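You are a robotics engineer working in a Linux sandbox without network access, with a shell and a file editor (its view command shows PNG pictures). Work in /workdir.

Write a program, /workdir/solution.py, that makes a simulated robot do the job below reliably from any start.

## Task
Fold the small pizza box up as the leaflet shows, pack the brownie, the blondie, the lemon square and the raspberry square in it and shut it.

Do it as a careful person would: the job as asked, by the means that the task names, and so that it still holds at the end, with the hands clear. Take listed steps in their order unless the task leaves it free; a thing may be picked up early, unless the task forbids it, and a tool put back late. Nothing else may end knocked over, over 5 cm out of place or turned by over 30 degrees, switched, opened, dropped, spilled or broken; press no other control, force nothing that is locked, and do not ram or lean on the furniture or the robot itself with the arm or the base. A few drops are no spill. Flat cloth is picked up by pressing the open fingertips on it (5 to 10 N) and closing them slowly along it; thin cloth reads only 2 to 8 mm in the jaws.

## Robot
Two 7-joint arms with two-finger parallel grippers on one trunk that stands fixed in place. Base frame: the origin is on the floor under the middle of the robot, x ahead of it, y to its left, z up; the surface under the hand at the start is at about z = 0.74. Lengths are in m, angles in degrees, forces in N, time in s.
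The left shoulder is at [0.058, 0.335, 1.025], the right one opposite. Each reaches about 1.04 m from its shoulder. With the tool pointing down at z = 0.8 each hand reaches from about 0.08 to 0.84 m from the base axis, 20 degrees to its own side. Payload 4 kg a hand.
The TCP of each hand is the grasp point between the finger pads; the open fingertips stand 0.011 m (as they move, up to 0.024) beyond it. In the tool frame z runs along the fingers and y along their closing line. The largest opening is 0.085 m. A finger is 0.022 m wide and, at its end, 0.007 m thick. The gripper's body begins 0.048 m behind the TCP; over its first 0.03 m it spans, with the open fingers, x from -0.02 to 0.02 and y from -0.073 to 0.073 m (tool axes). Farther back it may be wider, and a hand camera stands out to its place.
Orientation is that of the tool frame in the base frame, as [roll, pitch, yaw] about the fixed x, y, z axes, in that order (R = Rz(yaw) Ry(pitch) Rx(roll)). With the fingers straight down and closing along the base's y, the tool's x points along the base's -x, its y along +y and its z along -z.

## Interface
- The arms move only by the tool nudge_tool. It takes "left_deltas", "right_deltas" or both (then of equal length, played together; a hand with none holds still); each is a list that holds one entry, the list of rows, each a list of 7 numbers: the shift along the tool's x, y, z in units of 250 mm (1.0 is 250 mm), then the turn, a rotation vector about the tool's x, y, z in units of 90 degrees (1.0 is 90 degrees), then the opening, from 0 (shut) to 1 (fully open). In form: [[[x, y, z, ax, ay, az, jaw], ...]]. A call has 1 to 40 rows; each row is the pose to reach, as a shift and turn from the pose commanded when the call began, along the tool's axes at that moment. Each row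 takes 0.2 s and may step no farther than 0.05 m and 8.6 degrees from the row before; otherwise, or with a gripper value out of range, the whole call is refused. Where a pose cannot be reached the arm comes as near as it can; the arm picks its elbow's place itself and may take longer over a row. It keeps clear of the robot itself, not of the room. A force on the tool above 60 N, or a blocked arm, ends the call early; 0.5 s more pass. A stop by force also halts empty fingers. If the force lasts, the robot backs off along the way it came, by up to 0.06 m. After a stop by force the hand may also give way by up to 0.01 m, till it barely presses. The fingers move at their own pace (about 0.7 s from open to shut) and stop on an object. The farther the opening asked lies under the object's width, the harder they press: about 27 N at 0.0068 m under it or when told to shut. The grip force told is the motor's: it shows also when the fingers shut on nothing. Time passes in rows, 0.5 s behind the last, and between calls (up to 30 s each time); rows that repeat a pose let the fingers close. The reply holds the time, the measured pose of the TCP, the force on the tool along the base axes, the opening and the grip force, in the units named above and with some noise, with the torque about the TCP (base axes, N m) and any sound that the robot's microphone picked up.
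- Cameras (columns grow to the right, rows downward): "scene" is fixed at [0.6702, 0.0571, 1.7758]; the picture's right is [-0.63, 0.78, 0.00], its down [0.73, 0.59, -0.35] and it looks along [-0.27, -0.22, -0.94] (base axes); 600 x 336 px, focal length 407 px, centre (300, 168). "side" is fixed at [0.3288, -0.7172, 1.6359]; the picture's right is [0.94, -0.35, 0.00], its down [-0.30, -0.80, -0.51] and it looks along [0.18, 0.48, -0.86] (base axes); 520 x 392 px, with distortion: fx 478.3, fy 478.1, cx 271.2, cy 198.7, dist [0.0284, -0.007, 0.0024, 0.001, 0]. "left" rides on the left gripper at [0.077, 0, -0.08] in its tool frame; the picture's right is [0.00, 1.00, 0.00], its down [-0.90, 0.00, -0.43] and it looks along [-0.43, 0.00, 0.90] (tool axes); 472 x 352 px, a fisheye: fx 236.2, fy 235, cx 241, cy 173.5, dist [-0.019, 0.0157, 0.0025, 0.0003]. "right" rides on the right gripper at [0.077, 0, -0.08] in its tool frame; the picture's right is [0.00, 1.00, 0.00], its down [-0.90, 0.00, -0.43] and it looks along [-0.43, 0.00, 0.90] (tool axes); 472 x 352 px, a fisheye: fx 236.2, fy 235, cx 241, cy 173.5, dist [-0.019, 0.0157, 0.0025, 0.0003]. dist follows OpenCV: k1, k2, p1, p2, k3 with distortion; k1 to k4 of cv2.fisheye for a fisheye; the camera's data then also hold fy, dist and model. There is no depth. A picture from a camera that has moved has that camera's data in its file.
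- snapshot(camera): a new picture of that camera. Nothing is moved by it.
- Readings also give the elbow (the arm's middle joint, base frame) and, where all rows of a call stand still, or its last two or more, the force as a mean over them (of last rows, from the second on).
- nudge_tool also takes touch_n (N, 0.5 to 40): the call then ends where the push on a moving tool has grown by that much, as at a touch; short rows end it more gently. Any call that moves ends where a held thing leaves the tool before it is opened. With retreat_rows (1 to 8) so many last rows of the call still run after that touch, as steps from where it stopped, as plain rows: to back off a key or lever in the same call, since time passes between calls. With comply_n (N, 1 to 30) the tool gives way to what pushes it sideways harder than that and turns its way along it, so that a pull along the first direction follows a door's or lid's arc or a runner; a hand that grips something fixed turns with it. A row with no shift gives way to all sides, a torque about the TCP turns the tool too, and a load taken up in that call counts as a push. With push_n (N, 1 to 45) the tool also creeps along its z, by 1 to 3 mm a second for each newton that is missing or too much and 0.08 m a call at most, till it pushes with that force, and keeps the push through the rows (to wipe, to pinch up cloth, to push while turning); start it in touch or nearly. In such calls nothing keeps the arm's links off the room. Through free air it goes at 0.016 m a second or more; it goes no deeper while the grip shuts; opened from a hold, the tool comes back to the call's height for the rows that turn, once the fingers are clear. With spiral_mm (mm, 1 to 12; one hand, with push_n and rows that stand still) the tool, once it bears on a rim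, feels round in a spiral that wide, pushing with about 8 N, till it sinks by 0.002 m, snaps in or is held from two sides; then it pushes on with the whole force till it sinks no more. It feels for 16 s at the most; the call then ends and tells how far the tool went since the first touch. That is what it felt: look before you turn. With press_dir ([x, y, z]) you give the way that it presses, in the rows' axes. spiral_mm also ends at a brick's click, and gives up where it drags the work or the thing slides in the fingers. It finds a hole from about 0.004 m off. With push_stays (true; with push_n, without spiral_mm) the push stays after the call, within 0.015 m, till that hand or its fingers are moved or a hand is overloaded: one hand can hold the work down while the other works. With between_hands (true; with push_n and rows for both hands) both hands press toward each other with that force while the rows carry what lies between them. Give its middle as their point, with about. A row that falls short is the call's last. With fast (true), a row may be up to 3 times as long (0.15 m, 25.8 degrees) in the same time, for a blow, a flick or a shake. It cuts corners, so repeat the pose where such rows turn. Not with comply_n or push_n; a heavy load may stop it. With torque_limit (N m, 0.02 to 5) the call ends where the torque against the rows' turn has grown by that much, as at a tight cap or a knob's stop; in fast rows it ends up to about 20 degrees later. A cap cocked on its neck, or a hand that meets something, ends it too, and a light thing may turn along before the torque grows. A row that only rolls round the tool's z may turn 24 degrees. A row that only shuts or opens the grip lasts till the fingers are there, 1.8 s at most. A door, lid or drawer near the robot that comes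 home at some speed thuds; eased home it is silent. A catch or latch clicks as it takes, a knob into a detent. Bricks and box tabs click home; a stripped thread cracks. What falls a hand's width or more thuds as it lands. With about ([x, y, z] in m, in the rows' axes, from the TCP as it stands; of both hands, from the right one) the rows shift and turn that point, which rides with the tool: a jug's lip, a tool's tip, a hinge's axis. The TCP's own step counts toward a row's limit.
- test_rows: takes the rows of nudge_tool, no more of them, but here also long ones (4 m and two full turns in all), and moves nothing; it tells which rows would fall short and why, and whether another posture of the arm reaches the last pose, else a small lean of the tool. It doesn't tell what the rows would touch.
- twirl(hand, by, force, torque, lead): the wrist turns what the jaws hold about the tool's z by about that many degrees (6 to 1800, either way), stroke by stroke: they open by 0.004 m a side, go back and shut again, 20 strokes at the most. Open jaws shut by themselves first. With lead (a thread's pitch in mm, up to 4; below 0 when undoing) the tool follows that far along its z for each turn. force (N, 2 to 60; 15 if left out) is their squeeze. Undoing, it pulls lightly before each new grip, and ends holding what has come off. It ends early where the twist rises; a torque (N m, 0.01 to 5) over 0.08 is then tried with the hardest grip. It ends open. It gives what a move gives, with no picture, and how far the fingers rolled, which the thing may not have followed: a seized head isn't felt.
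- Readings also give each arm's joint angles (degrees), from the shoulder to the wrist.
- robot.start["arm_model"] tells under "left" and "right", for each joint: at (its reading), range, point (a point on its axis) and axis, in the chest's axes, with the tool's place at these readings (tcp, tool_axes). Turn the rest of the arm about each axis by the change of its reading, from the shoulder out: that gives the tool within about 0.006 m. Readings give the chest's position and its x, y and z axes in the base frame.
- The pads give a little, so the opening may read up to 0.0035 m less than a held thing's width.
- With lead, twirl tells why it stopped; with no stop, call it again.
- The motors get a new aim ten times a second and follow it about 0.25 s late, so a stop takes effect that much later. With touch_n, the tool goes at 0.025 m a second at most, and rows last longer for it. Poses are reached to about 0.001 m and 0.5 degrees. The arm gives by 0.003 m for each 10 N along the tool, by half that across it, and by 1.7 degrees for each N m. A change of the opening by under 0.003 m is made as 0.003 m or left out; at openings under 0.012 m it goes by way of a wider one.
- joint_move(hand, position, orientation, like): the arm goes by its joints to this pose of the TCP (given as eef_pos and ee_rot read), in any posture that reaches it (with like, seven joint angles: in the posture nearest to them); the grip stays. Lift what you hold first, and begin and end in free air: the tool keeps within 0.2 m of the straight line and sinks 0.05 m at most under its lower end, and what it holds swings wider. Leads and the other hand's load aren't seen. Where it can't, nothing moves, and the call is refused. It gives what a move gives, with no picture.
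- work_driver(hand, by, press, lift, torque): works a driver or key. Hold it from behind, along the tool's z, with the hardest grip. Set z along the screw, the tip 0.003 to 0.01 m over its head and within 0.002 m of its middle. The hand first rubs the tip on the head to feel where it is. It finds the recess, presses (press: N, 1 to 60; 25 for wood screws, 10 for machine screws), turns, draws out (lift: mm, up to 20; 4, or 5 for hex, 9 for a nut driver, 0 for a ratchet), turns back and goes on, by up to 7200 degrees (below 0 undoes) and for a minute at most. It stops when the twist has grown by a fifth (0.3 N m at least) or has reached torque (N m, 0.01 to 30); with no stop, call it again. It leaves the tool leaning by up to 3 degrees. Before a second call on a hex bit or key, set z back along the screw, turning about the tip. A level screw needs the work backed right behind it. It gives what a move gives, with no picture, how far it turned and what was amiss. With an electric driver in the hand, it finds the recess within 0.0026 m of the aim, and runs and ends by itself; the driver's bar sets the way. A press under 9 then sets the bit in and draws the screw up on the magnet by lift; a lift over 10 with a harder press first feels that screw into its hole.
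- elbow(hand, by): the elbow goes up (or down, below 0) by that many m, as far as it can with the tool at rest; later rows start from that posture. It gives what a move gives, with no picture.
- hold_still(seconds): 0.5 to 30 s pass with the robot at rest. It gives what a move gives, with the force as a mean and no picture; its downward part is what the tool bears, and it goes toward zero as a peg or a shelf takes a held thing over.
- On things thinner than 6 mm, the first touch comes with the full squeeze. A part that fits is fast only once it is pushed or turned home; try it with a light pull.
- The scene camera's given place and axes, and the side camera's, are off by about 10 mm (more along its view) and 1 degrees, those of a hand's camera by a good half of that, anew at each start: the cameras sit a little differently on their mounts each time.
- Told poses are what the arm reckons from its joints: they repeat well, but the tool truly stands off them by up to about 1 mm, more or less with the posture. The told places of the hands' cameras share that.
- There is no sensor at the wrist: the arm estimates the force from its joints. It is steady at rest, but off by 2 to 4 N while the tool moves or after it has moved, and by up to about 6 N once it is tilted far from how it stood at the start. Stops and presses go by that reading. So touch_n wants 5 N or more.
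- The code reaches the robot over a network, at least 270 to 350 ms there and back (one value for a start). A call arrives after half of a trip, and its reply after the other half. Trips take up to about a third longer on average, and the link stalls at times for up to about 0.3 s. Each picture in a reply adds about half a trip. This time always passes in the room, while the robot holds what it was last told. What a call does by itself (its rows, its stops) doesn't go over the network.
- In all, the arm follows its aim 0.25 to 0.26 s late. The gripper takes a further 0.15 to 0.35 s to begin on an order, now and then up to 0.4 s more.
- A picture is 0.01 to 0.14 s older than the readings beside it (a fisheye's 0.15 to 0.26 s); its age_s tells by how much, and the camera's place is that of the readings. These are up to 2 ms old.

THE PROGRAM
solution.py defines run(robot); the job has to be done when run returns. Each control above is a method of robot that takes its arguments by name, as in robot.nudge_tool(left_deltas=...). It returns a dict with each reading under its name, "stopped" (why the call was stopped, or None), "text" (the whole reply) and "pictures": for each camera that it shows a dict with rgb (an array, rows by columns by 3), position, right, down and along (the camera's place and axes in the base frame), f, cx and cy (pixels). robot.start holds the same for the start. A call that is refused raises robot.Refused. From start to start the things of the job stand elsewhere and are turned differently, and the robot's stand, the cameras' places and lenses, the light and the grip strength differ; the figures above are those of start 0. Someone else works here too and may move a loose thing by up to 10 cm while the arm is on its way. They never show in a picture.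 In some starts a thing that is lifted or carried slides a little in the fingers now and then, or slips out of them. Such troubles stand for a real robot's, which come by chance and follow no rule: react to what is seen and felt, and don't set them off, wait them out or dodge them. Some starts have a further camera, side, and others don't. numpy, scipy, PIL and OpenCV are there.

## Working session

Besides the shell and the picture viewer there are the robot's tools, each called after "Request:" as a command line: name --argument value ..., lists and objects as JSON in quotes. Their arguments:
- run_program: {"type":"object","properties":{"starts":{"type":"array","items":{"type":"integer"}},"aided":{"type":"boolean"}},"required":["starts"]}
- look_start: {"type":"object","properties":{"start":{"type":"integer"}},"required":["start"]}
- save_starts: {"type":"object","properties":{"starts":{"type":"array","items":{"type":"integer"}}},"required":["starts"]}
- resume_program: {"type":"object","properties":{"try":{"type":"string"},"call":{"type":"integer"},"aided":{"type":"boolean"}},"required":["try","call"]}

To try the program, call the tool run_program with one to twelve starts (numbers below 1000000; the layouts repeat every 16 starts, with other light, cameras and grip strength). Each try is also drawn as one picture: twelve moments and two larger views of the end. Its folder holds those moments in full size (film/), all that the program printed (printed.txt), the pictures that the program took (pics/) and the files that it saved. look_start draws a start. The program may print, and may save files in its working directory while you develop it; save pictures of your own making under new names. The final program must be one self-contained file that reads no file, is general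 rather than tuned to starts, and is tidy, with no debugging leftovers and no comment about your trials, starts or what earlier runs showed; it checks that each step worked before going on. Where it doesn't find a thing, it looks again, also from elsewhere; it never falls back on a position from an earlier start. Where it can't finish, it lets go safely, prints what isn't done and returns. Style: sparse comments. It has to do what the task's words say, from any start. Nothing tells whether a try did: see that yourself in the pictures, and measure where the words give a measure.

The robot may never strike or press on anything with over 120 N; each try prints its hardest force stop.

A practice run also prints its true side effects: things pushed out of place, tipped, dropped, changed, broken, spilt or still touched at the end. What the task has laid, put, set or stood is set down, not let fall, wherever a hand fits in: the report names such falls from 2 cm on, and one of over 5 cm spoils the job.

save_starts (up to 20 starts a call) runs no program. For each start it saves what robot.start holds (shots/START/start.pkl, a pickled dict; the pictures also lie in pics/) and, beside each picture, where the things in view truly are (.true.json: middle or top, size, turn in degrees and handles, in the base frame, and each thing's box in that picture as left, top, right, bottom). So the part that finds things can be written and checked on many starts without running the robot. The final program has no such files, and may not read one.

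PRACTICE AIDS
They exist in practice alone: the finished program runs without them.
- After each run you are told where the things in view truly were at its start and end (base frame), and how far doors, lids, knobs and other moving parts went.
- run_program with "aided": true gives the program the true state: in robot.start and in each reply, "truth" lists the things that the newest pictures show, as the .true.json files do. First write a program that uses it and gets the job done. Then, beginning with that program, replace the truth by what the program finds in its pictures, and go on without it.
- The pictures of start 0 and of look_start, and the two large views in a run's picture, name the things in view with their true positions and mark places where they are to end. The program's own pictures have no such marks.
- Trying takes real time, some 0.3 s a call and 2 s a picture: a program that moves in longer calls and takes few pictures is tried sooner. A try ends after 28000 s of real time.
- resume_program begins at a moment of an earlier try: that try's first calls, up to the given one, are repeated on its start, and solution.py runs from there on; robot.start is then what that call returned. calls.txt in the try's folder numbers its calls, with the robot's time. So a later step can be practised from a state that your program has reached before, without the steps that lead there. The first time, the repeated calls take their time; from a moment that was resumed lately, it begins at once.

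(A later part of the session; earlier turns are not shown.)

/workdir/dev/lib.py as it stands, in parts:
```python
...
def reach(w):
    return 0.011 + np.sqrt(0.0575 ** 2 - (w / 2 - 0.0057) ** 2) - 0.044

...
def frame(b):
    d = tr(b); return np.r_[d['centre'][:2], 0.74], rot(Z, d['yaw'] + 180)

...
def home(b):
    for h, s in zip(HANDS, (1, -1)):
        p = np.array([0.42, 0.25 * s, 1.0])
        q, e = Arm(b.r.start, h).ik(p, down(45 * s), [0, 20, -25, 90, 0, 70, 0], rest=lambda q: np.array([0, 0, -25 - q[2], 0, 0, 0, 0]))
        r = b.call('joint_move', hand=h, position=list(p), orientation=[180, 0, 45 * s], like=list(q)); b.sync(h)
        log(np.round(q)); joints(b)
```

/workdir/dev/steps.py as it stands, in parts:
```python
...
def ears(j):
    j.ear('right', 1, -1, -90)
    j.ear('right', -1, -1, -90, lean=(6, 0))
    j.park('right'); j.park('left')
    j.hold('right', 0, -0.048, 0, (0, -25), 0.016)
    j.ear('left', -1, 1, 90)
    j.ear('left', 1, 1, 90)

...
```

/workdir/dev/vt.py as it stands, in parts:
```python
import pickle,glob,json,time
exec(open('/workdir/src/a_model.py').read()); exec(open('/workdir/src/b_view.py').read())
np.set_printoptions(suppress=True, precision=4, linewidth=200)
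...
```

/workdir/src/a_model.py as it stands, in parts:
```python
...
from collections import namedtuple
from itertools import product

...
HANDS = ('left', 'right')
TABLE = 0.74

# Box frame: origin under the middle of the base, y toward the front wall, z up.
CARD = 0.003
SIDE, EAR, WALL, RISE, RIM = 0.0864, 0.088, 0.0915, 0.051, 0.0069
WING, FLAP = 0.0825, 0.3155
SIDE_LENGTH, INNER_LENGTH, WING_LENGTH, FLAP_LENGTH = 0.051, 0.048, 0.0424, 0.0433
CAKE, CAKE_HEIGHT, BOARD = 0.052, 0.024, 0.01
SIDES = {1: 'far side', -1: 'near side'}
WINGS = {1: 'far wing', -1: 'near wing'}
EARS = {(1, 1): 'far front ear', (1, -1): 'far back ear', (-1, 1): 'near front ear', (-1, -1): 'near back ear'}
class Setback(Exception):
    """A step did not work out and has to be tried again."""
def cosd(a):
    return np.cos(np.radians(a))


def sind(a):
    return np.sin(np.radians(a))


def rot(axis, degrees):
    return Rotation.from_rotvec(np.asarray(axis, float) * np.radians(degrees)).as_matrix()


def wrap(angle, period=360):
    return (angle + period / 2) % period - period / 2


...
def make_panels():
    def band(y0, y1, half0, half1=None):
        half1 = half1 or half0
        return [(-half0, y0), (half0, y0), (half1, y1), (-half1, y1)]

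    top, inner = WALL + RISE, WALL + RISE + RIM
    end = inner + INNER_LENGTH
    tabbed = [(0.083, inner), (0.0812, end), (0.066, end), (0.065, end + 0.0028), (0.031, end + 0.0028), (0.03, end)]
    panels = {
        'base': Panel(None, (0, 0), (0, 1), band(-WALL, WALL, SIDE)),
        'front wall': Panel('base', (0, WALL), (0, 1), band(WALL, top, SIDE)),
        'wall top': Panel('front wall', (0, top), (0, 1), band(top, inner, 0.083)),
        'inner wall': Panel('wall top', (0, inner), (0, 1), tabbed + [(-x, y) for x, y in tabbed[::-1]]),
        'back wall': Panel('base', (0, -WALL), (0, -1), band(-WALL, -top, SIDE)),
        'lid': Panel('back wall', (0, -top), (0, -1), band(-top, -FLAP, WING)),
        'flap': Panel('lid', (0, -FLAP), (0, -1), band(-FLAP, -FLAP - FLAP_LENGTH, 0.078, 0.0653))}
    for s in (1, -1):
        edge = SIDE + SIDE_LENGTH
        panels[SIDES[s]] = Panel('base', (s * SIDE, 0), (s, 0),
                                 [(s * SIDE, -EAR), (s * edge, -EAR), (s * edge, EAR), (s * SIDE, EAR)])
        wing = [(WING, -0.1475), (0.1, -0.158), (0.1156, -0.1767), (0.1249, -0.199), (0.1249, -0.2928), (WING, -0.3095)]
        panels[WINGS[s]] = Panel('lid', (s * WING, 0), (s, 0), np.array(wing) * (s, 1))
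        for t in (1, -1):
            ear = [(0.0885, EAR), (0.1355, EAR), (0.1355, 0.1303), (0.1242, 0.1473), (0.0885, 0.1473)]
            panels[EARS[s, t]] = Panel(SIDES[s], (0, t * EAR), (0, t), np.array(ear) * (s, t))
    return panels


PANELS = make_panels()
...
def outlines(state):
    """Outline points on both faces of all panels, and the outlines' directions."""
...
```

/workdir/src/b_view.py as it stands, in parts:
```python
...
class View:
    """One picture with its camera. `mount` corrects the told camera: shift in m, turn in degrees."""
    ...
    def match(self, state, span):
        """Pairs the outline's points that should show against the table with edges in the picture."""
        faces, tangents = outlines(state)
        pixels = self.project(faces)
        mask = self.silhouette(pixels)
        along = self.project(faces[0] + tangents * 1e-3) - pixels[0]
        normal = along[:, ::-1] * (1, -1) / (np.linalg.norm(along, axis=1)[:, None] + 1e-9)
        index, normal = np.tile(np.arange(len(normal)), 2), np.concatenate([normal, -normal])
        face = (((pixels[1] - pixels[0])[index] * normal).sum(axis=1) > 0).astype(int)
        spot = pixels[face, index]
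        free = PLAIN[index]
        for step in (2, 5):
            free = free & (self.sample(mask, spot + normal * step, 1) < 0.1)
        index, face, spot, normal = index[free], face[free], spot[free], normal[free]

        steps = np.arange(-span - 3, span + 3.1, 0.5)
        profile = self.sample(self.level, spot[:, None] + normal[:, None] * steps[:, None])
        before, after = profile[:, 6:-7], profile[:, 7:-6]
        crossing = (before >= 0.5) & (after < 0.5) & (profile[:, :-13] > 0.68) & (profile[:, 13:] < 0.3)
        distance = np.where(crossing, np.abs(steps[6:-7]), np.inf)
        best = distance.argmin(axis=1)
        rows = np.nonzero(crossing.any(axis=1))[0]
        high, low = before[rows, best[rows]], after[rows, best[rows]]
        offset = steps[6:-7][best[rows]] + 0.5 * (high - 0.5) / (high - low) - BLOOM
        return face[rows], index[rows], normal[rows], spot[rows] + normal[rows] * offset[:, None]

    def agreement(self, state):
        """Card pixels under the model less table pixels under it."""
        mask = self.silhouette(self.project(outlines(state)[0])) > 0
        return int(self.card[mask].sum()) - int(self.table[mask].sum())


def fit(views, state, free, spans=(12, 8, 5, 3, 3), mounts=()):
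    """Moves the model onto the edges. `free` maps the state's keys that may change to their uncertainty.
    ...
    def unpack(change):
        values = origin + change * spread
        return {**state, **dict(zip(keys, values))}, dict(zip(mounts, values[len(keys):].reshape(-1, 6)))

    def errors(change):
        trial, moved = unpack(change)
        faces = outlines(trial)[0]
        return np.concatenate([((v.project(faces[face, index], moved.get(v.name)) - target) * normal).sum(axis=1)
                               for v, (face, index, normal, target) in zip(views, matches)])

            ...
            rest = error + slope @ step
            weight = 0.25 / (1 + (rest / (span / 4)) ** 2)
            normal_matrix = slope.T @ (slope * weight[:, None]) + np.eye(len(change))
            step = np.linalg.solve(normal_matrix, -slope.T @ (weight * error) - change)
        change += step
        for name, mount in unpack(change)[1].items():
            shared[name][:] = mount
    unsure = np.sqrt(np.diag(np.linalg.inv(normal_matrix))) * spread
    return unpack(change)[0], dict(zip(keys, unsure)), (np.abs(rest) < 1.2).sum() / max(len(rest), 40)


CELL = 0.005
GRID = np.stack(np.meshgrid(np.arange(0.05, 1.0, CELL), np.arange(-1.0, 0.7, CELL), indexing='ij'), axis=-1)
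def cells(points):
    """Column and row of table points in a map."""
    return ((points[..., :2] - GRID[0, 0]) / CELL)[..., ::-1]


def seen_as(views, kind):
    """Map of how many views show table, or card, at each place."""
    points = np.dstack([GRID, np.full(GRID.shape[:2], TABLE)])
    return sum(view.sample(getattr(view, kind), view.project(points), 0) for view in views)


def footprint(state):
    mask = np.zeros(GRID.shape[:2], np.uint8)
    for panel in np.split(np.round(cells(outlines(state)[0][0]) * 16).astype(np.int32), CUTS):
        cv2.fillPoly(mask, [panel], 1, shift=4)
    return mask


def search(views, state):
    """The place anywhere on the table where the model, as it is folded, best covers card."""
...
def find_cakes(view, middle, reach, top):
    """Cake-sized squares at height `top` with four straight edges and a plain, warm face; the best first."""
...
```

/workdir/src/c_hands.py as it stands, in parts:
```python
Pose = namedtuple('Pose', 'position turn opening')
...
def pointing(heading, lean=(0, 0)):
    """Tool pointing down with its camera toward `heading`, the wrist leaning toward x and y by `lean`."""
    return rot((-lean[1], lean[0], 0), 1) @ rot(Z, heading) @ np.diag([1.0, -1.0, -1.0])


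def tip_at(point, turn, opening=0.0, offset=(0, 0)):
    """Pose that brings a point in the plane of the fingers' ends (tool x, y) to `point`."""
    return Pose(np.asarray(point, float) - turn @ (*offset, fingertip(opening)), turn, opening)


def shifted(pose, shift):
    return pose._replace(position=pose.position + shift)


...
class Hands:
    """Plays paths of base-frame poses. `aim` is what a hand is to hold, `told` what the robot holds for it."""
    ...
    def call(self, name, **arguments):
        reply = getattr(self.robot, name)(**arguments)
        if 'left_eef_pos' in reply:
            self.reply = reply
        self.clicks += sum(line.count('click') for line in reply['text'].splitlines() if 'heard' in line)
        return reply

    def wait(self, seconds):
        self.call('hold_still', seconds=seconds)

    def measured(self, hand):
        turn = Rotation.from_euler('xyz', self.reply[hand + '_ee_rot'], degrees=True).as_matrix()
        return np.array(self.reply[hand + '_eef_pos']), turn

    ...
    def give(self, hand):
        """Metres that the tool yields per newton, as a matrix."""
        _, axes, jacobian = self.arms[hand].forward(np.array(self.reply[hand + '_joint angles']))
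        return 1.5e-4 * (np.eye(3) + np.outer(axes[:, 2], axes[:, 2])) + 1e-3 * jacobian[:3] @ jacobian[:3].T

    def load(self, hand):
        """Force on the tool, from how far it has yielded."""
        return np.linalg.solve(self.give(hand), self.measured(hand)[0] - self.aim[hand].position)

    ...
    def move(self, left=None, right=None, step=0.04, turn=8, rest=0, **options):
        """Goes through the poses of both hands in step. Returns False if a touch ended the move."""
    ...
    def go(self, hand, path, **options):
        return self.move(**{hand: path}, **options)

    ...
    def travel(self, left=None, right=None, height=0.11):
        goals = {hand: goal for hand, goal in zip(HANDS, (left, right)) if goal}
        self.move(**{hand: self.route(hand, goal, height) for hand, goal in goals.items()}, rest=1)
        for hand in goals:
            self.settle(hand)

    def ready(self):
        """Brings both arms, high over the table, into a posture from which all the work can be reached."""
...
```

```bash
cd /workdir; python3 - <<'E'
s=open('src/b_view.py').read()
s=s.replace('''        """Pairs the outline's points that should show against the table with edges in the picture."""''','''        """Pairs the outline's points that should show against the table with edges in the picture.

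        Also counts the points that the picture contradicts, with table inside them or card outside.
        """''')
s=s.replace('''        return face[rows], index[rows], normal[rows], spot[rows] + normal[rows] * offset[:, None]
''','''        wrong = (profile[:, :7] < 0.27).all(axis=1) | (profile[:, -7:] > 0.73).all(axis=1)
        return face[rows], index[rows], normal[rows], spot[rows] + normal[rows] * offset[:, None], wrong.sum()
''')
s=s.replace("for v, (face, index, normal, target) in zip(views, matches)])","for v, (face, index, normal, target, _) in zip(views, matches)])")
s=s.replace("(np.abs(rest) < 1.2).sum() / max(len(rest), 40)","(np.abs(rest) < 2).sum() / max(len(rest) + sum(m[4] for m in matches), 25)")
s=s.replace("""    return unpack(change)[0], dict(zip(keys, unsure)), (np.abs(rest) < 2).sum() / max(len(rest) + sum(m[4] for m in matches), 25)""","""    share = (np.abs(rest) < 2).sum() / max(len(rest) + sum(match[4] for match in matches), 25)
    return unpack(change)[0], dict(zip(keys, unsure)), share""")
open('src/b_view.py','w').write(s)
E
cat > src/d_work.py <<'E'
PLACE = {'x': 0.01, 'y': 0.01, 'yaw': 3}
HOLD, DRAG = 32, 12  # newtons


def above(x, y, height, heading, opening=0.085):
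    return Pose(np.array([x, y, TABLE + height]), pointing(heading), opening)


class Bench:
    """Knows where the box lies and how far it is folded, and keeps it in a place that both hands reach."""

    def __init__(self, robot):
        self.hands = Hands(robot)
        self.mounts = {hand: np.zeros(6) for hand in HANDS}
        self.state = {}
        self.table = self.clearance = self.goal = None
        self.holder = self.held = None

    def point(self, point):
        return rot(Z, self.state['yaw']) @ point + (self.state['x'], self.state['y'], TABLE)

    def pose(self, point, heading, lean=(0, 0), opening=0.0, offset=(0, 0)):
        """A fingertip pose given in the box frame."""
        return tip_at(self.point(point), rot(Z, self.state['yaw']) @ pointing(heading, lean), opening, offset)

    def resting(self, point, heading, lean=(0, 0)):
        """The shut fingers with their lowest corner at the height of `point`."""
        pose = self.pose(point, heading, lean)
        return shifted(pose, Z * (np.abs(pose.turn[2, :2]) @ (0.011, 0.007)))

    def pressed(self, hand, pose, force):
        """What to command for the hand to bear `force` (box frame) when it is stopped at `pose`."""
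        return shifted(pose, -self.hands.give(hand) @ rot(Z, self.state['yaw']) @ force)

    def view(self, hand):
        return View(self.hands.call('snapshot', camera=hand)['pictures'][hand], hand, self.mounts[hand])

    def refit(self, views, spans=(14, 9, 5, 3, 3)):
        folded = {name: 10 if name in EARS.values() else 4 for name in PANELS if self.state.get(name)}
        state, unsure, share = fit(views, self.state, {**PLACE, **folded}, spans)
        if share < 0.6 or max(unsure['x'], unsure['y']) > 0.003:
            raise Setback('the box is not where it was')
        self.state = state

    def look(self, *hands):
        self.refit([self.view(hand) for hand in hands or HANDS])

    def measure(self, name, views, angles):
        """Finds a crease's angle from the silhouette; the one on record wins among equals."""
        def score(angle):
            return sum(view.agreement({**self.state, name: angle}) for view in views) - abs(angle - self.state[name])

        self.state[name] = max(angles, key=score) or 0.1
        self.refit(views)
        return self.state[name]

    def survey(self):
        """Finds the blank, calibrates both hand cameras on it and maps the free table."""
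        hands = self.hands
        hands.ready()
        views = [self.view(hand) for hand in HANDS]
        hands.travel(right=above(0.42, -0.2, 0.36, -90))
        views.append(self.view('right'))
        self.state = search(views, {})
        x, y, _ = self.point((0, -0.08, 0))
        x, y = np.clip(x, 0.36, 0.56), np.clip(y, -0.35, 0)
        tour = [('right', above(x - 0.06, y, 0.18, 0)), ('right', above(0.42, y - 0.1, 0.36, 90)),
                ('left', above(0.42, y + 0.1, 0.36, 90)), ('left', above(x - 0.06, y + 0.05, 0.18, 0)),
                ('left', above(x, y + 0.12, 0.2, -90))]
        for hand, pose in tour:
            hands.travel(**{'right': above(0.4, y - 0.3, 0.3, -90), hand: pose})
            views.append(self.view(hand))
        for mount in self.mounts.values():
            mount[:] = 0
        self.state, _, share = fit(views, self.state, PLACE, (20, 14, 10, 6, 4, 3, 3), HANDS)
        if share < 0.85:
            raise Setback('the flat box was not found')
        self.map_table(views)

    def map_table(self, views):
        small = np.ones((3, 3), np.uint8)
        bare = cv2.morphologyEx((seen_as(views, 'table') > 0.5).astype(np.uint8), cv2.MORPH_OPEN, small)
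        _, labels, sizes, _ = cv2.connectedComponentsWithStats(bare)
        bare = (labels == 1 + sizes[1:, cv2.CC_STAT_AREA].argmax()).astype(np.uint8)
        self.table = cv2.fillConvexPoly(np.zeros_like(bare), cv2.convexHull(cv2.findNonZero(bare)), 1)
        free = cv2.morphologyEx(bare | cv2.dilate(footprint(self.state), small), cv2.MORPH_CLOSE, small) & self.table
        taken = cv2.erode(self.table, small, iterations=3) & (1 - free)
        self.clearance = cv2.distanceTransform(1 - taken, cv2.DIST_L2, 5) * CELL

        # The room that the flat blank and the fingers around it need.
        x, y = np.meshgrid(np.arange(-40, 41) * CELL, np.arange(-80, 81) * CELL, indexing='ij')
        room = (x > -0.158) & (x < 0.175) & (y > -0.385) & (y < 0.16) | (abs(x) < 0.095) & (y > 0) & (y < 0.24)
        blocked = cv2.filter2D(1.0 - free, -1, room.astype(float))
        cost = 0.002 * blocked + np.abs(GRID - (0.45, -0.16)) @ (1, 0.7)
        self.goal = np.r_[GRID.reshape(-1, 2)[cost.argmin()], 0]

    def park(self, *hands):
        self.holder = None if self.holder in hands else self.holder
        places = {'left': above(0.4, self.goal[1] + 0.33, 0.22, 45, 0.0),
                  'right': above(0.4, self.goal[1] - 0.33, 0.22, -45, 0.0)}
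        self.hands.travel(**{hand: places[hand] for hand in hands})

    def withdraw(self):
        """Lets go and takes both hands straight up."""
        self.holder = None
        aims = self.hands.aim
        loose = {hand: Pose(*self.hands.measured(hand), aim.opening and min(aim.opening + 0.012, 0.085))
                 for hand, aim in aims.items()}
        self.hands.move(**loose, rest=3)
        self.hands.travel(**{hand: pose._replace(position=np.r_[pose.position[:2], max(pose.position[2], TABLE + 0.24)])
                             for hand, pose in loose.items()})

    def regroup(self):
        """Clears the hands and finds the box anew from above."""
        self.withdraw()
        self.park(*HANDS)
        views = []
        for y, heading in ((0.05, -90), (-0.2, -90)):
            self.hands.travel(right=above(min(self.goal[0], 0.45), self.goal[1] + y, 0.34, heading))
            views.append(self.view('right'))
        self.park('right')
        self.state = search(views, self.state)
        self.refit(views, (16, 12, 8, 5, 3, 3))

    def drag_path(self, spots):
        """Places (x, y, yaw) that lead the box to its goal by the detour that keeps it clearest of things."""
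        start = np.array([self.state[k] for k in PLACE])
        goal = np.r_[self.goal[:2], start[2] - np.clip(wrap(start[2]), -50, 50)]
        rim = outlines({**self.state, 'x': 0, 'y': 0, 'yaw': 0})[0][0, ::3]
        on_table = cv2.distanceTransform(self.table, cv2.DIST_L2, 5) * CELL

        def nearness(field, points, path, margin):
            turned = (points[:, 0] + 1j * points[:, 1]) * np.exp(1j * np.radians(path[:, 2:]))
            column, row = cells(np.dstack([turned.real, turned.imag]) + path[:, None, :2]).T
            return np.maximum(margin - map_coordinates(field, [row, column], order=1), 0).max(axis=0).mean()

        def cost(path):
            length = np.linalg.norm(np.diff(path * (1, 1, 0.003), axis=0), axis=1).sum()
            return nearness(self.clearance, rim, path, 0.025) + nearness(on_table, spots, path, 0.05) + 0.02 * length

        detours = [(start + goal) / 2 + (dx, dy, (goal[2] - start[2]) * ahead)
                   for dx, dy, ahead in product(*[np.linspace(-0.08, 0.08, 9)] * 2, (-0.5, 0, 0.5))]
        return min((np.vstack([np.linspace(start, via, 8)[1:], np.linspace(via, goal, 8)[1:]]) for via in detours),
                   key=cost)

    def astray(self, slack):
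        off = np.array([self.state[k] for k in PLACE]) - self.goal
        return np.hypot(*off[:2]) > 0.012 * slack or abs(wrap(off[2])) > 3 * slack

    def slide(self):
        """Draws the box to its goal under a fingertip of each hand."""
        hands = self.hands
        for _ in range(4):
            if not self.astray(1):
                return
            self.park(*HANDS)
            spots = np.array(sorted([(0, 0.03, CARD), (0, -0.229, CARD)], key=lambda spot: -self.point(spot)[1]))
            square = 90 * round(self.state['yaw'] / 90)

            def touching(place):
                return {hand: tip_at(rot(Z, place[2]) @ spot + (*place[:2], TABLE), pointing(place[2] - square + heading))
                        for hand, spot, heading in zip(HANDS, spots, (70, -70))}

            hands.travel(**{hand: shifted(pose, Z * 0.04) for hand, pose in touching([self.state[k] for k in PLACE]).items()})
            self.look()
            path = [touching(place) for place in [[self.state[k] for k in PLACE], *self.drag_path(spots)]]
            hands.move(**{hand: [shifted(path[0][hand], Z * 0.01), path[0][hand]]
                          + [self.pressed(hand, poses[hand], Z * DRAG) for poses in path]
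                          + [shifted(path[-1][hand], Z * 0.01), shifted(path[-1][hand], Z * 0.08)]
                          for hand in HANDS}, step=0.012)
            self.state.update(zip(PLACE, self.last_place))
            self.refit([self.view(hand) for hand in HANDS], (30, 20, 12, 8, 5, 3))
        if self.astray(2):
            raise Setback('the box could not be slid into place')

    def hold(self, hand, spot, heading, lean):
        """Pins the card to the table with shut fingers, unless they do so already."""
        if (self.holder, self.held) == (hand, (spot, heading, lean)):
            return
        if self.astray(2.5):
            self.slide()
        self.park(*HANDS)
        self.hands.travel(**{hand: self.resting((*spot, 0.03), heading, lean)})
        self.look()
        self.holder, self.held = hand, (spot, heading, lean)
        self.contact = self.resting((*spot, CARD), heading, lean)
        self.hands.go(hand, [shifted(self.contact, Z * 0.008), self.contact, self.bracing(0 * Z)], step=0.006)
        if self.hands.load(hand)[2] < HOLD / 2:
            raise Setback('the hand does not hold the box')

    def bracing(self, push):
        """The holding hand's pose that takes half of the other hand's sideways `push` off the table's friction."""
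        return self.pressed(self.holder, self.contact, Z * HOLD + push * (0.5, 0.5, 0))


E
python3 - <<'E'
s=open('/workdir/src/d_work.py').read()
a=s.index("            self.park(*HANDS)\n            spots"); b=s.index("        if self.astray(2):")
s=s[:a]+'''            self.park(*HANDS)
            spots = np.array(sorted([(0, 0.03, CARD), (0, -0.229, CARD)], key=lambda spot: -self.point(spot)[1]))
            square = 90 * round(self.state['yaw'] / 90)
            grips = dict(zip(HANDS, zip(spots, (70 - square, -70 - square))))
            hands.travel(**{hand: self.pose(spot + Z * 0.04, heading) for hand, (spot, heading) in grips.items()})
            self.look()
            paths = {hand: [self.pose(spot + Z * z, heading) for z in (0.01, 0)] for hand, (spot, heading) in grips.items()}
            for place in self.drag_path(spots):
                self.state.update(zip(PLACE, place))
                for hand, (spot, heading) in grips.items():
                    paths[hand].append(self.pressed(hand, self.pose(spot, heading), Z * DRAG))
            for hand, (spot, heading) in grips.items():
                paths[hand] += [self.pose(spot + Z * z, heading) for z in (0.01, 0.09)]
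            hands.move(**paths, step=0.012, rest=1)
            self.refit([self.view(hand) for hand in HANDS], (30, 20, 12, 8, 5, 3))
'''+s[b:]
s=s.replace("np.vstack([np.linspace(start, via, 8)[1:], np.linspace(via, goal, 8)[1:]])","np.vstack([np.linspace(start, via, 8), np.linspace(via, goal, 8)[1:]])")
s=s.replace("self.holder = self.held = None","self.holder = self.held = self.contact = None")
open('/workdir/src/d_work.py','w').write(s)
E
cat > src/e_job.py <<'E'
# How the idle hand holds the card down: hand, spot, heading, lean away from the working hand.
HOLD_FOR_NEAR_SIDE = 'right', (0.04, 0), -30, (12, -24)
HOLD_FOR_FAR_SIDE = 'left', (-0.035, 0), -180, (-4, 24)
HOLD_FOR_FRONT = 'right', (0, -0.048), 0, (0, -25)
HOLD_FOR_LID = 'left', (0, -0.222), -90, (0, 38)
HOLD_FOR_BACK = 'right', (0, -0.168), -90, (0, -15)
FINGER = 0.007
SPOTS = [(0.035, -0.035), (-0.035, -0.035), (0.035, 0.031), (-0.035, 0.031)]


def arc(angle):
    return np.array([cosd(angle), sind(angle)])


def inner_wall_point(wall, curl, distance):
    """(y, z) on the inner wall's outer face; `curl` is the angle of both upper creases together."""
    return ((WALL, CARD / 2) + RISE * arc(wall) + RIM * arc(wall + curl / 2) + distance * arc(wall + curl)
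            + CARD / 2 * arc(wall + curl - 90))


class Job(Bench):
    def work(self, hand, path, pushes, **options):
        """Moves the working hand while the holding hand braces against its pushes."""
        self.hands.move(**{hand: path, self.holder: [self.bracing(push) for push in pushes]}, **options)

    def fold(self, name, hand, crease, out, length, heading, lean, over, attempt):
        """Raises a panel by friction on its edge, then bends it on to `over` and waits for the crease to set."""
        hands, out = self.hands, np.r_[out, 0.0]

        def at(r, z):
            return self.resting(np.r_[crease, z] + out * (r + FINGER), heading, lean)

        def rising(angle):
            share = np.interp(angle, (32, 80), (1, 0))
            force = (16 + 4 * attempt) * share * (out * cosd(angle) + Z * sind(angle)) if flat else 0 * Z
            return self.pressed(hand, at(*arc(angle) * (length - 0.012 * (1 - share * flat))), force), -force

        def bending(angle):
            radius = length - 0.012 + 0.014 * (name in WINGS.values()) * np.interp(angle, (125, 165), (0, 1))
            r, z = arc(angle) * (radius, min(radius, length)) + CARD / 2 * (arc(angle - 90) + (0, 1))
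            return self.pose(np.r_[crease, z] + out * (r + FINGER), heading, lean)

        start = self.state.get(name, 0)
        flat = start < 30
        r, z = arc(0 if flat else start) * length + (0.006, 0 if flat else -0.012)
        hands.travel(**{hand: at(r, max(z, 0) + 0.025)})
        self.look()
        if flat:
            push = out * (16 + 4 * attempt)
            lift = [(self.pressed(hand, at(r, 0), Z * 7), 0 * Z), (self.pressed(hand, at(length, 0), push + Z * 7), -push)]
            hands.go(hand, at(r, 0.005))
            self.work(hand, *zip(*lift, *map(rising, range(8, 33, 8))), step=0.004)
            if hands.load(hand) @ rot(Z, self.state['yaw']) @ out < 4:
                raise Setback(f'the finger slipped off the {name}')
        else:
            hands.go(hand, at(r, z), step=0.01)
        self.work(hand, *zip(*map(rising, np.linspace(min(max(start, 40), 90), 90, 6))), step=0.006)
        self.state[name] = 85
        self.look()
        hands.go(hand, [bending(angle) for angle in np.linspace(95, over, 10)], step=0.008)
        hands.wait(9)
        hands.go(hand, [bending(angle) for angle in np.linspace(over, 70, 7)] + [at(length * 0.45, 0.07)], step=0.015)

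    def side(self, s, attempt):
        hand, heading = ('left', 90) if s < 0 else ('right', -90)
        self.hold(*(HOLD_FOR_NEAR_SIDE if s < 0 else HOLD_FOR_FAR_SIDE))
        self.fold(SIDES[s], hand, (s * SIDE, 0), (s, 0), SIDE_LENGTH, heading, (0, 0), 174, attempt)
        self.state.update({SIDES[s]: 90, EARS[s, 1]: -45, EARS[s, -1]: -45})
        self.hands.travel(**{hand: self.pose((s * 0.02, -s * 0.05, 0.1), heading)}, height=0.07)
        if self.measure(SIDES[s], [self.view(hand)], range(0, 116, 3)) < 80:
            raise Setback(f'the {SIDES[s]} is not up')

    def ear(self, s, t, attempt):
        hands = self.hands
        hand, heading = ('left', 90) if t > 0 else ('right', -90)
        lean = (10, 0) if (s, t) == (-1, -1) else (0, 0)
        self.hold(*(HOLD_FOR_FRONT if t > 0 else HOLD_FOR_FAR_SIDE))

        def at(angle, z=0.022):
            crease = np.array([s * (SIDE + 0.035 / np.tan(np.radians(self.state[SIDES[s]]))), t * EAR, z])
            along, behind = np.array([[-sind(angle), cosd(angle), 0], [cosd(angle), sind(angle), 0]]) * (s, t, 0)
            return self.pose(crease + 0.036 * along + behind * (CARD / 2 + np.abs(behind) @ (0.01, 0.011, 0)), heading, lean)

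        hands.travel(**{hand: at(-75, 0.07)}, height=0.08)
        self.look()
        hands.go(hand, [at(angle) for angle in np.linspace(-75, 152, 17)], step=0.012)
        hands.wait(9)
        hands.go(hand, [at(angle) for angle in np.linspace(152, 70, 6)] + [at(70, 0.08)], step=0.015, rest=1)
        self.state[EARS[s, t]] = 90
        if self.measure(EARS[s, t], [self.view(hand)], range(-60, 121, 5)) < 60:
            raise Setback(f'the {EARS[s, t]} is not in')

    def square_sides(self):
        """Nudges the sides upright, as the ears stand too high for the front wall while they lean out."""
        for s in SIDES:
            def at(gap, z=0.036):
                return self.pose((s * (SIDE + CARD / 2 + FINGER + gap), 0.05, z), 90)

            self.hands.travel(left=at(0.018, 0.07), height=0.07)
            self.hands.move(left=[at(0.018), at(-0.006), at(0.01)], step=0.005)
            self.state[SIDES[s]] = 91

    def curl_front(self, attempt):
        """Lifts the front's edge, stands the front wall up and curls the inner wall over the ears."""
        hands, edge = self.hands, WALL + RISE + RIM + INNER_LENGTH

        def at(y, z):
            return self.pose((0, y + FINGER, z), -180)

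        hands.travel(left=at(edge + 0.006, 0.025))
        self.look()
        push = Y * (15 + 4 * attempt)
        path = [self.pressed('left', at(edge + 0.006, 0), Z * 7), self.pressed('left', at(edge, 0), push + Z * 7)]
        for angle in range(8, 57, 8):
            force = np.linalg.norm(push) * np.r_[0, arc(angle)] * np.interp(angle, (24, 56), (1, 0.6))
            path.append(self.pressed('left', at(*(0.146, 0) + arc(angle) * (edge - 0.146)), force))
        hands.move(left=at(edge + 0.006, 0.005))
        self.work('left', path, [0 * Y] + [-push] * 5 + [-push / 2], step=0.004, rest=15)
        if hands.load('left')[1] < 3:
            raise Setback('the finger slipped off the front edge')
        self.work('left', [at(edge - 0.005, 0.03), at(edge + 0.006, 0.015), at(edge + 0.005, 0.002)], [0 * Y], step=0.012)
        stages = [(0, 16, 1), (6, 28, 4), (15, 42, 4), (35, 52, 4), (60, 55, 3), (90, 55, 2), (93, 80, 0), (93, 100, 0),
                  (93, 115, 0), (93, 130, 0)]
        self.work('left', [at(*inner_wall_point(wall, curl, 0.036) - (deeper / 1000, 0)) for wall, curl, deeper in stages],
                  [-push, -push / 2, 0 * Y], step=0.005)
        hands.wait(8)
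        back = [at(*inner_wall_point(wall, curl, 0.036)) for wall, curl in [(90, 100), (80, 75), (55, 60)]]
        hands.move(left=back + [at(0.15, 0.1)], step=0.012)
        self.state.update({'front wall': 47, 'wall top': 17, 'inner wall': 61})

    def lock_front(self):
        """Pinches the inner wall against the front wall and presses on their top till the tabs click home."""
        hands = self.hands

        def jaws(outer, inner):
            gap = np.subtract(inner, outer)
            turn = pointing(-180, (0, np.degrees(np.arctan2(gap[1], -gap[0])))) @ rot(Y, -24)
            return tip_at(self.point((-0.015, *np.add(outer, inner) / 2)), rot(Z, self.state['yaw']) @ turn, np.hypot(*gap))

        def wide(wall):
            outer = (WALL, CARD / 2) + 0.04 * arc(wall) + CARD / 2 * arc(wall - 90)
            return jaws(outer, outer + 0.084 * arc(130))

        def pinch(opening):
            return jaws((EAR + 0.005, 0.014), (EAR - 0.005, 0.014))._replace(opening=opening)

        hands.travel(left=shifted(wide(35), (0, 0.03, 0.06)))
        self.look()
        hands.move(left=[shifted(wide(35), (0, 0.025, 0.015)), wide(35)])
        hands.move(left=[wide(wall) for wall in (45, 60, 75, 93)], step=0.008)
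        clicks = hands.clicks
        for curl, z in [(60, 0.04), (100, 0.037), (120, 0.03), (140, 0.022), (155, 0.017), (168, 0.015), (180, 0.014)]:
            hands.move(left=jaws((WALL - 0.0005, z), inner_wall_point(92, curl, 0.037)), step=0.004, turn=3, rest=2)
        for opening in (0, 0.012):
            hands.move(left=pinch(opening), rest=4)
        self.holder = None
        top = self.pose((0.06, 0.087, 0.056), -90)
        hands.travel(right=shifted(top, Z * 0.02), height=0.08)
        for force in (34, 40, 46):
            hands.move(right=[top, self.pressed('right', top, Z * force)], step=0.004, rest=1)
            for opening in (0, 0.01):
                hands.move(left=pinch(opening), rest=4)
            if hands.clicks > clicks:
                break
        hands.move(right=[top, shifted(top, Z * 0.04)], step=0.012)
        self.park('right')
        hands.move(left=pinch(0.03), rest=3)
        hands.travel(left=self.pose((0, 0.08, 0.14), -90))
        if hands.clicks == clicks:
            raise Setback('the tabs did not click')

    def front(self, attempt):
        self.hold(*HOLD_FOR_FRONT)
        self.square_sides()
        if self.state.get('front wall', 0) < 30:
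            self.curl_front(attempt)
        self.lock_front()
        self.state.update(dict.fromkeys(['front wall', 'wall top', 'inner wall', EARS[1, 1], EARS[-1, 1]], 90))
        if abs(self.measure('front wall', [self.view('left')], range(30, 101, 3)) - 90) > 8:
            raise Setback('the front wall is not locked')

    def around_holder(self):
        self.hands.travel(right=self.pose((0, -0.37, 0.12), -90, (0, -18)))

    def wing(self, s, attempt):
        self.hold(*HOLD_FOR_LID)
        self.fold(WINGS[s], 'right', (s * WING, -0.226), (s, 0), WING_LENGTH, -90, (0, -18), 168, attempt)
        self.around_holder()
        self.state[WINGS[s]] = 101
        if self.measure(WINGS[s], [self.view(hand) for hand in HANDS], range(0, 131, 3)) < 94:
            raise Setback(f'the {WINGS[s]} is not up')

    def flap(self, attempt):
        """The flap is left springy, so that it catches behind the front wall."""
        self.hold(*HOLD_FOR_LID)
        self.fold('flap', 'right', (0, -FLAP), (0, -1), FLAP_LENGTH, 0, (0, 0), 112, attempt)
        self.hands.travel(right=self.pose((0, -0.37, 0.12), -90))
        self.state['flap'] = 65
        if self.measure('flap', [self.view(hand) for hand in HANDS], range(0, 121, 3)) < 50:
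            raise Setback('the flap is not up')

    def back_wall(self, attempt):
        """Bends the back wall's crease by tipping the tray up while the lid is held, and lays the tray down again."""
        hands, lean = self.hands, 35
        self.hold(*HOLD_FOR_BACK)

        def at(angle, preload):
            normal, tangent, width = arc(angle), arc(angle + 90), arc(180 - lean)
            along = 0.031 - 0.011 * (width @ tangent) if width @ normal < 0 else 0.009 + 0.011 * (width @ tangent)
            y, z = (-WALL, CARD / 2) + normal * (0.1845 - preload + 0.011 * abs(width @ normal)) + tangent * along
            return self.pose((0, y, z), -90, (0, lean))

        preload = 0.008 + 0.003 * attempt
        hands.travel(left=at(0, -0.015), height=0.09)
        self.look()
        self.work('left', [at(0, preload)], [-12 * Y], step=0.005)
        self.work('left', [at(angle, preload - angle / 30000) for angle in range(5, 91, 5)],
                  [-12 * Y * cosd(angle) for angle in range(5, 91, 5)], step=0.02)
        hands.wait(9)
        lowering = [at(angle, 0.005) for angle in range(80, -1, -10)] + [at(0, 0), at(0, -0.01)]
        rising = [self.pose((0, *(-WALL, 0.005) + 0.0765 * arc(180 - angle)), -90, (0, 0.4 * angle - 15))
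                  for angle in range(0, 71, 14)]
        hands.move(left=lowering, right=[hands.aim['right']] * 6 + rising, step=0.048)
        self.holder = None
        hands.travel(left=self.pose((0, 0.05, 0.14), -90), right=self.pose((0, -0.3, 0.22), -90), height=0.2)
        self.state.update({'back wall': 20, 'lid': -3})
        if self.measure('back wall', [self.view(hand) for hand in HANDS], range(0, 61, 2)) < 6:
            raise Setback('the back wall was not bent')

    def in_box(self, place):
        x, y, _ = (place - self.point((0, 0, 0))) @ rot(Z, self.state['yaw'])
        return abs(x) < SIDE and abs(y) < WALL

    def loose_cakes(self):
        """Looks over the table, from further places if need be, for cakes that are not in the box."""
        for x, y in ((0.48, 0.24), (0.48, 0.05), (0.4, 0.4), (0.45, -0.15)):
            self.hands.travel(left=above(x, y, 0.28, -90), height=0.2)
            cakes = [cake for cake in find_cakes(self.view('left'), (x + 0.03, y), 0.27, TABLE + BOARD + CAKE_HEIGHT)
                     if self.table[tuple(np.round(cells(cake.place)[::-1]).astype(int))] and not self.in_box(cake.place)]
            if cakes:
                return cakes
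        raise Setback('no cake was found')

    def pick(self):
        hands, cakes = self.hands, self.loose_cakes()

        def room(cake, heading):
            """Least gap between a finger and another cake."""
            gaps = [np.linalg.norm(other.place - cake.place - rot(Z, heading) @ Y * side)
                    for other in cakes if other is not cake for side in (-0.04, 0.04)]
            return min(gaps + [0.05])

        cake, heading = max(((cake, cake.yaw + quarter) for cake in cakes for quarter in (-90, 0)),
                            key=lambda choice: room(*choice) - abs(choice[1] + 90) * 1e-5)
        for _ in range(4):
            hover = tip_at(cake.place + Z * 0.025, pointing(heading), 0.066)
            hands.travel(left=hover, height=0.07)
            near = find_cakes(self.view('left'), cake.place[:2], 0.14, cake.place[2])
            if not near:
                raise Setback('the cake is gone')
            before, cake = cake, min(near, key=lambda other: np.linalg.norm(other.place - cake.place))
            heading += wrap(cake.yaw - heading, 90)
            if np.linalg.norm(cake.place - before.place) < 0.008:
                break
        grip = tip_at(cake.place + Z * (0.007 - CAKE_HEIGHT), pointing(heading), 0.066)
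        if not hands.move(left=[shifted(grip, Z * 0.03), grip], step=0.01, touch_n=6):
            raise Setback('a finger met something beside the cake')
        for opening in (0.054, 0.0505):
            hands.move(left=grip._replace(opening=opening), rest=3)
        if hands.reply['left_gripper_force'] < 0.4:
            raise Setback('the cake was not gripped')

    def pack(self, spot, attempt):
        hands = self.hands
        self.park('right')
        self.pick()
        opening = hands.aim['left'].opening
        hands.travel(left=self.pose((*spot, 0.08), -90, opening=opening), height=0.08)
        self.look('left')
        down = self.pose((*spot, CARD + 0.007), -90, opening=opening)
        hands.move(left=[shifted(down, Z * 0.06), shifted(down, Z * 0.01)], step=0.02)
        hands.move(left=down, step=0.004)
        hands.move(left=down._replace(opening=opening + 0.007), rest=3)
        hands.travel(left=self.pose((0, 0.05, 0.13), -90, opening=opening + 0.007))
        packed = find_cakes(self.view('left'), self.point((0, 0, 0))[:2], 0.11, TABLE + CARD + CAKE_HEIGHT)
        if not any(np.linalg.norm((cake.place - self.point((*spot, 0)))[:2]) < 0.02 for cake in packed):
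            raise Setback('the cake is not in the box')

    def shut(self, attempt):
        """The right hand swings back wall and lid over, then spans them while the left tucks the flap in."""
        hands = self.hands

        def on_lid(wall, slope, distance):
            return (-WALL, CARD / 2) + RISE * arc(180 - wall) + distance * arc(180 - slope) + CARD / 2 * arc(270 - slope)

        def at(y, z, lean=-30, opening=0.0):
            return self.pose((0, y, z), 0, (0, lean), opening, (0, -opening / 2 - FINGER))

        def span(gape, slack=-0.001):
            y, z = on_lid(90, 180 - gape, 0.072)
            return at(y, z, -gape - 10, (y + WALL + CARD / 2 + slack) / cosd(gape + 10) - FINGER)

        def tuck(y, z, lean=20):
            return self.pose((0, y, z), -90, (0, lean), offset=(0.011, 0))

        hands.travel(left=tuck(0.11, 0.07, 35), right=at(-0.36, 0.05), height=0.15)
        self.look()
        hands.move(left=tuck(0.096, 0.03, 35), right=at(-0.36, 0.025), step=0.02)
        hands.move(right=[at(-0.295, 0.025)] + [at(*on_lid(angle, angle, 0.16)) for angle in range(15, 91, 15)]
                   + [at(*on_lid(90, 110, 0.155))], step=0.025)
        hands.move(left=[tuck(0.11, 0.05, 30), tuck(0.14, 0.09)])
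        stages = [(120, 0.13, 0.02), (130, 0.11, 0.05), (140, 0.09, 0.082), (150, 0.075, 0.082), (160, 0.072, 0.082)]
        hands.move(right=[at(*on_lid(90, slope, distance), -30, opening) for slope, distance, opening in stages], step=0.015)
        hands.move(right=span(17), step=0.005, rest=3)
        hands.move(left=[tuck(0.112, 0.088), tuck(0.097, 0.082), tuck(0.085, 0.074), tuck(0.066, 0.07)], step=0.005)
        for gape, y, z in [(14, 0.067, 0.064), (11, 0.07, 0.062), (8, 0.074, 0.062)]:
            hands.move(left=tuck(y, z), right=span(gape), step=0.004)
        hands.move(left=[tuck(0.11, 0.07), tuck(0.12, 0.1)], step=0.01)
        hands.move(right=[span(gape) for gape in (4, 0, -4)], step=0.004)
        top = self.resting((0, 0.065, RISE + CARD), -90, (0, 20))
        hands.move(left=[shifted(top, Z * 0.04), top, self.pressed('left', top, Z * 10)], step=0.008)
        hands.wait(10)
        hands.move(right=[span(0, 0.008), span(12, 0.008)], step=0.004, rest=2)
        hands.move(left=[top, shifted(top, Z * 0.03)], step=0.004)
        self.state.update({'back wall': 90, 'lid': 90, 'flap': 90})
        hands.travel(left=self.pose((0, 0.2, 0.1), 90), right=self.pose((0, -0.15, 0.1), -90))
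        hands.wait(10)
        if self.measure('lid', [self.view(hand) for hand in HANDS], range(0, 95, 2)) < 84:
            raise Setback('the lid is not shut')

    def steps(self):
        return ([('find the box', lambda attempt: self.survey()), ('slide it into place', lambda attempt: self.slide())]
                + [(SIDES[s], partial(self.side, s)) for s in (-1, 1)]
                + [(EARS[s, t], partial(self.ear, s, t)) for s, t in ((1, -1), (-1, -1), (-1, 1), (1, 1))]
                + [('front wall', self.front)]
                + [(WINGS[s], partial(self.wing, s)) for s in (1, -1)]
                + [('flap', self.flap), ('back wall', self.back_wall)]
                + [(f'cake {i + 1}', partial(self.pack, spot)) for i, spot in enumerate(SPOTS)]
                + [('shut the lid', self.shut)])


def run(robot):
    job = Job(robot)
    steps = job.steps()
    for i, (name, step) in enumerate(steps):
        for attempt in range(3):
            try:
                if attempt and job.goal is not None:
                    job.regroup()
                step(attempt)
                break
            except (Setback, robot.Refused) as reason:
                print(f'{name}: {reason}')
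        else:
            job.withdraw()
            print('Not done:', ', '.join(name for name, _ in steps[i:]))
            return
    job.withdraw()
    print('The box is folded, packed and shut.')
E
sed -i 's/^from itertools import product/from functools import partial\nfrom itertools import product/' src/a_model.py
cat > build.sh <<'E'
cd /workdir; cat src/a_model.py src/b_view.py src/c_hands.py src/d_work.py src/e_job.py > full.py
cp full.py solution.py
if [ -n "$1" ]; then printf '\n\n%s\n' "$1" >> solution.py; cat dev/harness.py >> solution.py; fi
python3 -c "import solution"
E
sh build.sh; wc -l full.py
```

```text
1049 full.py
```

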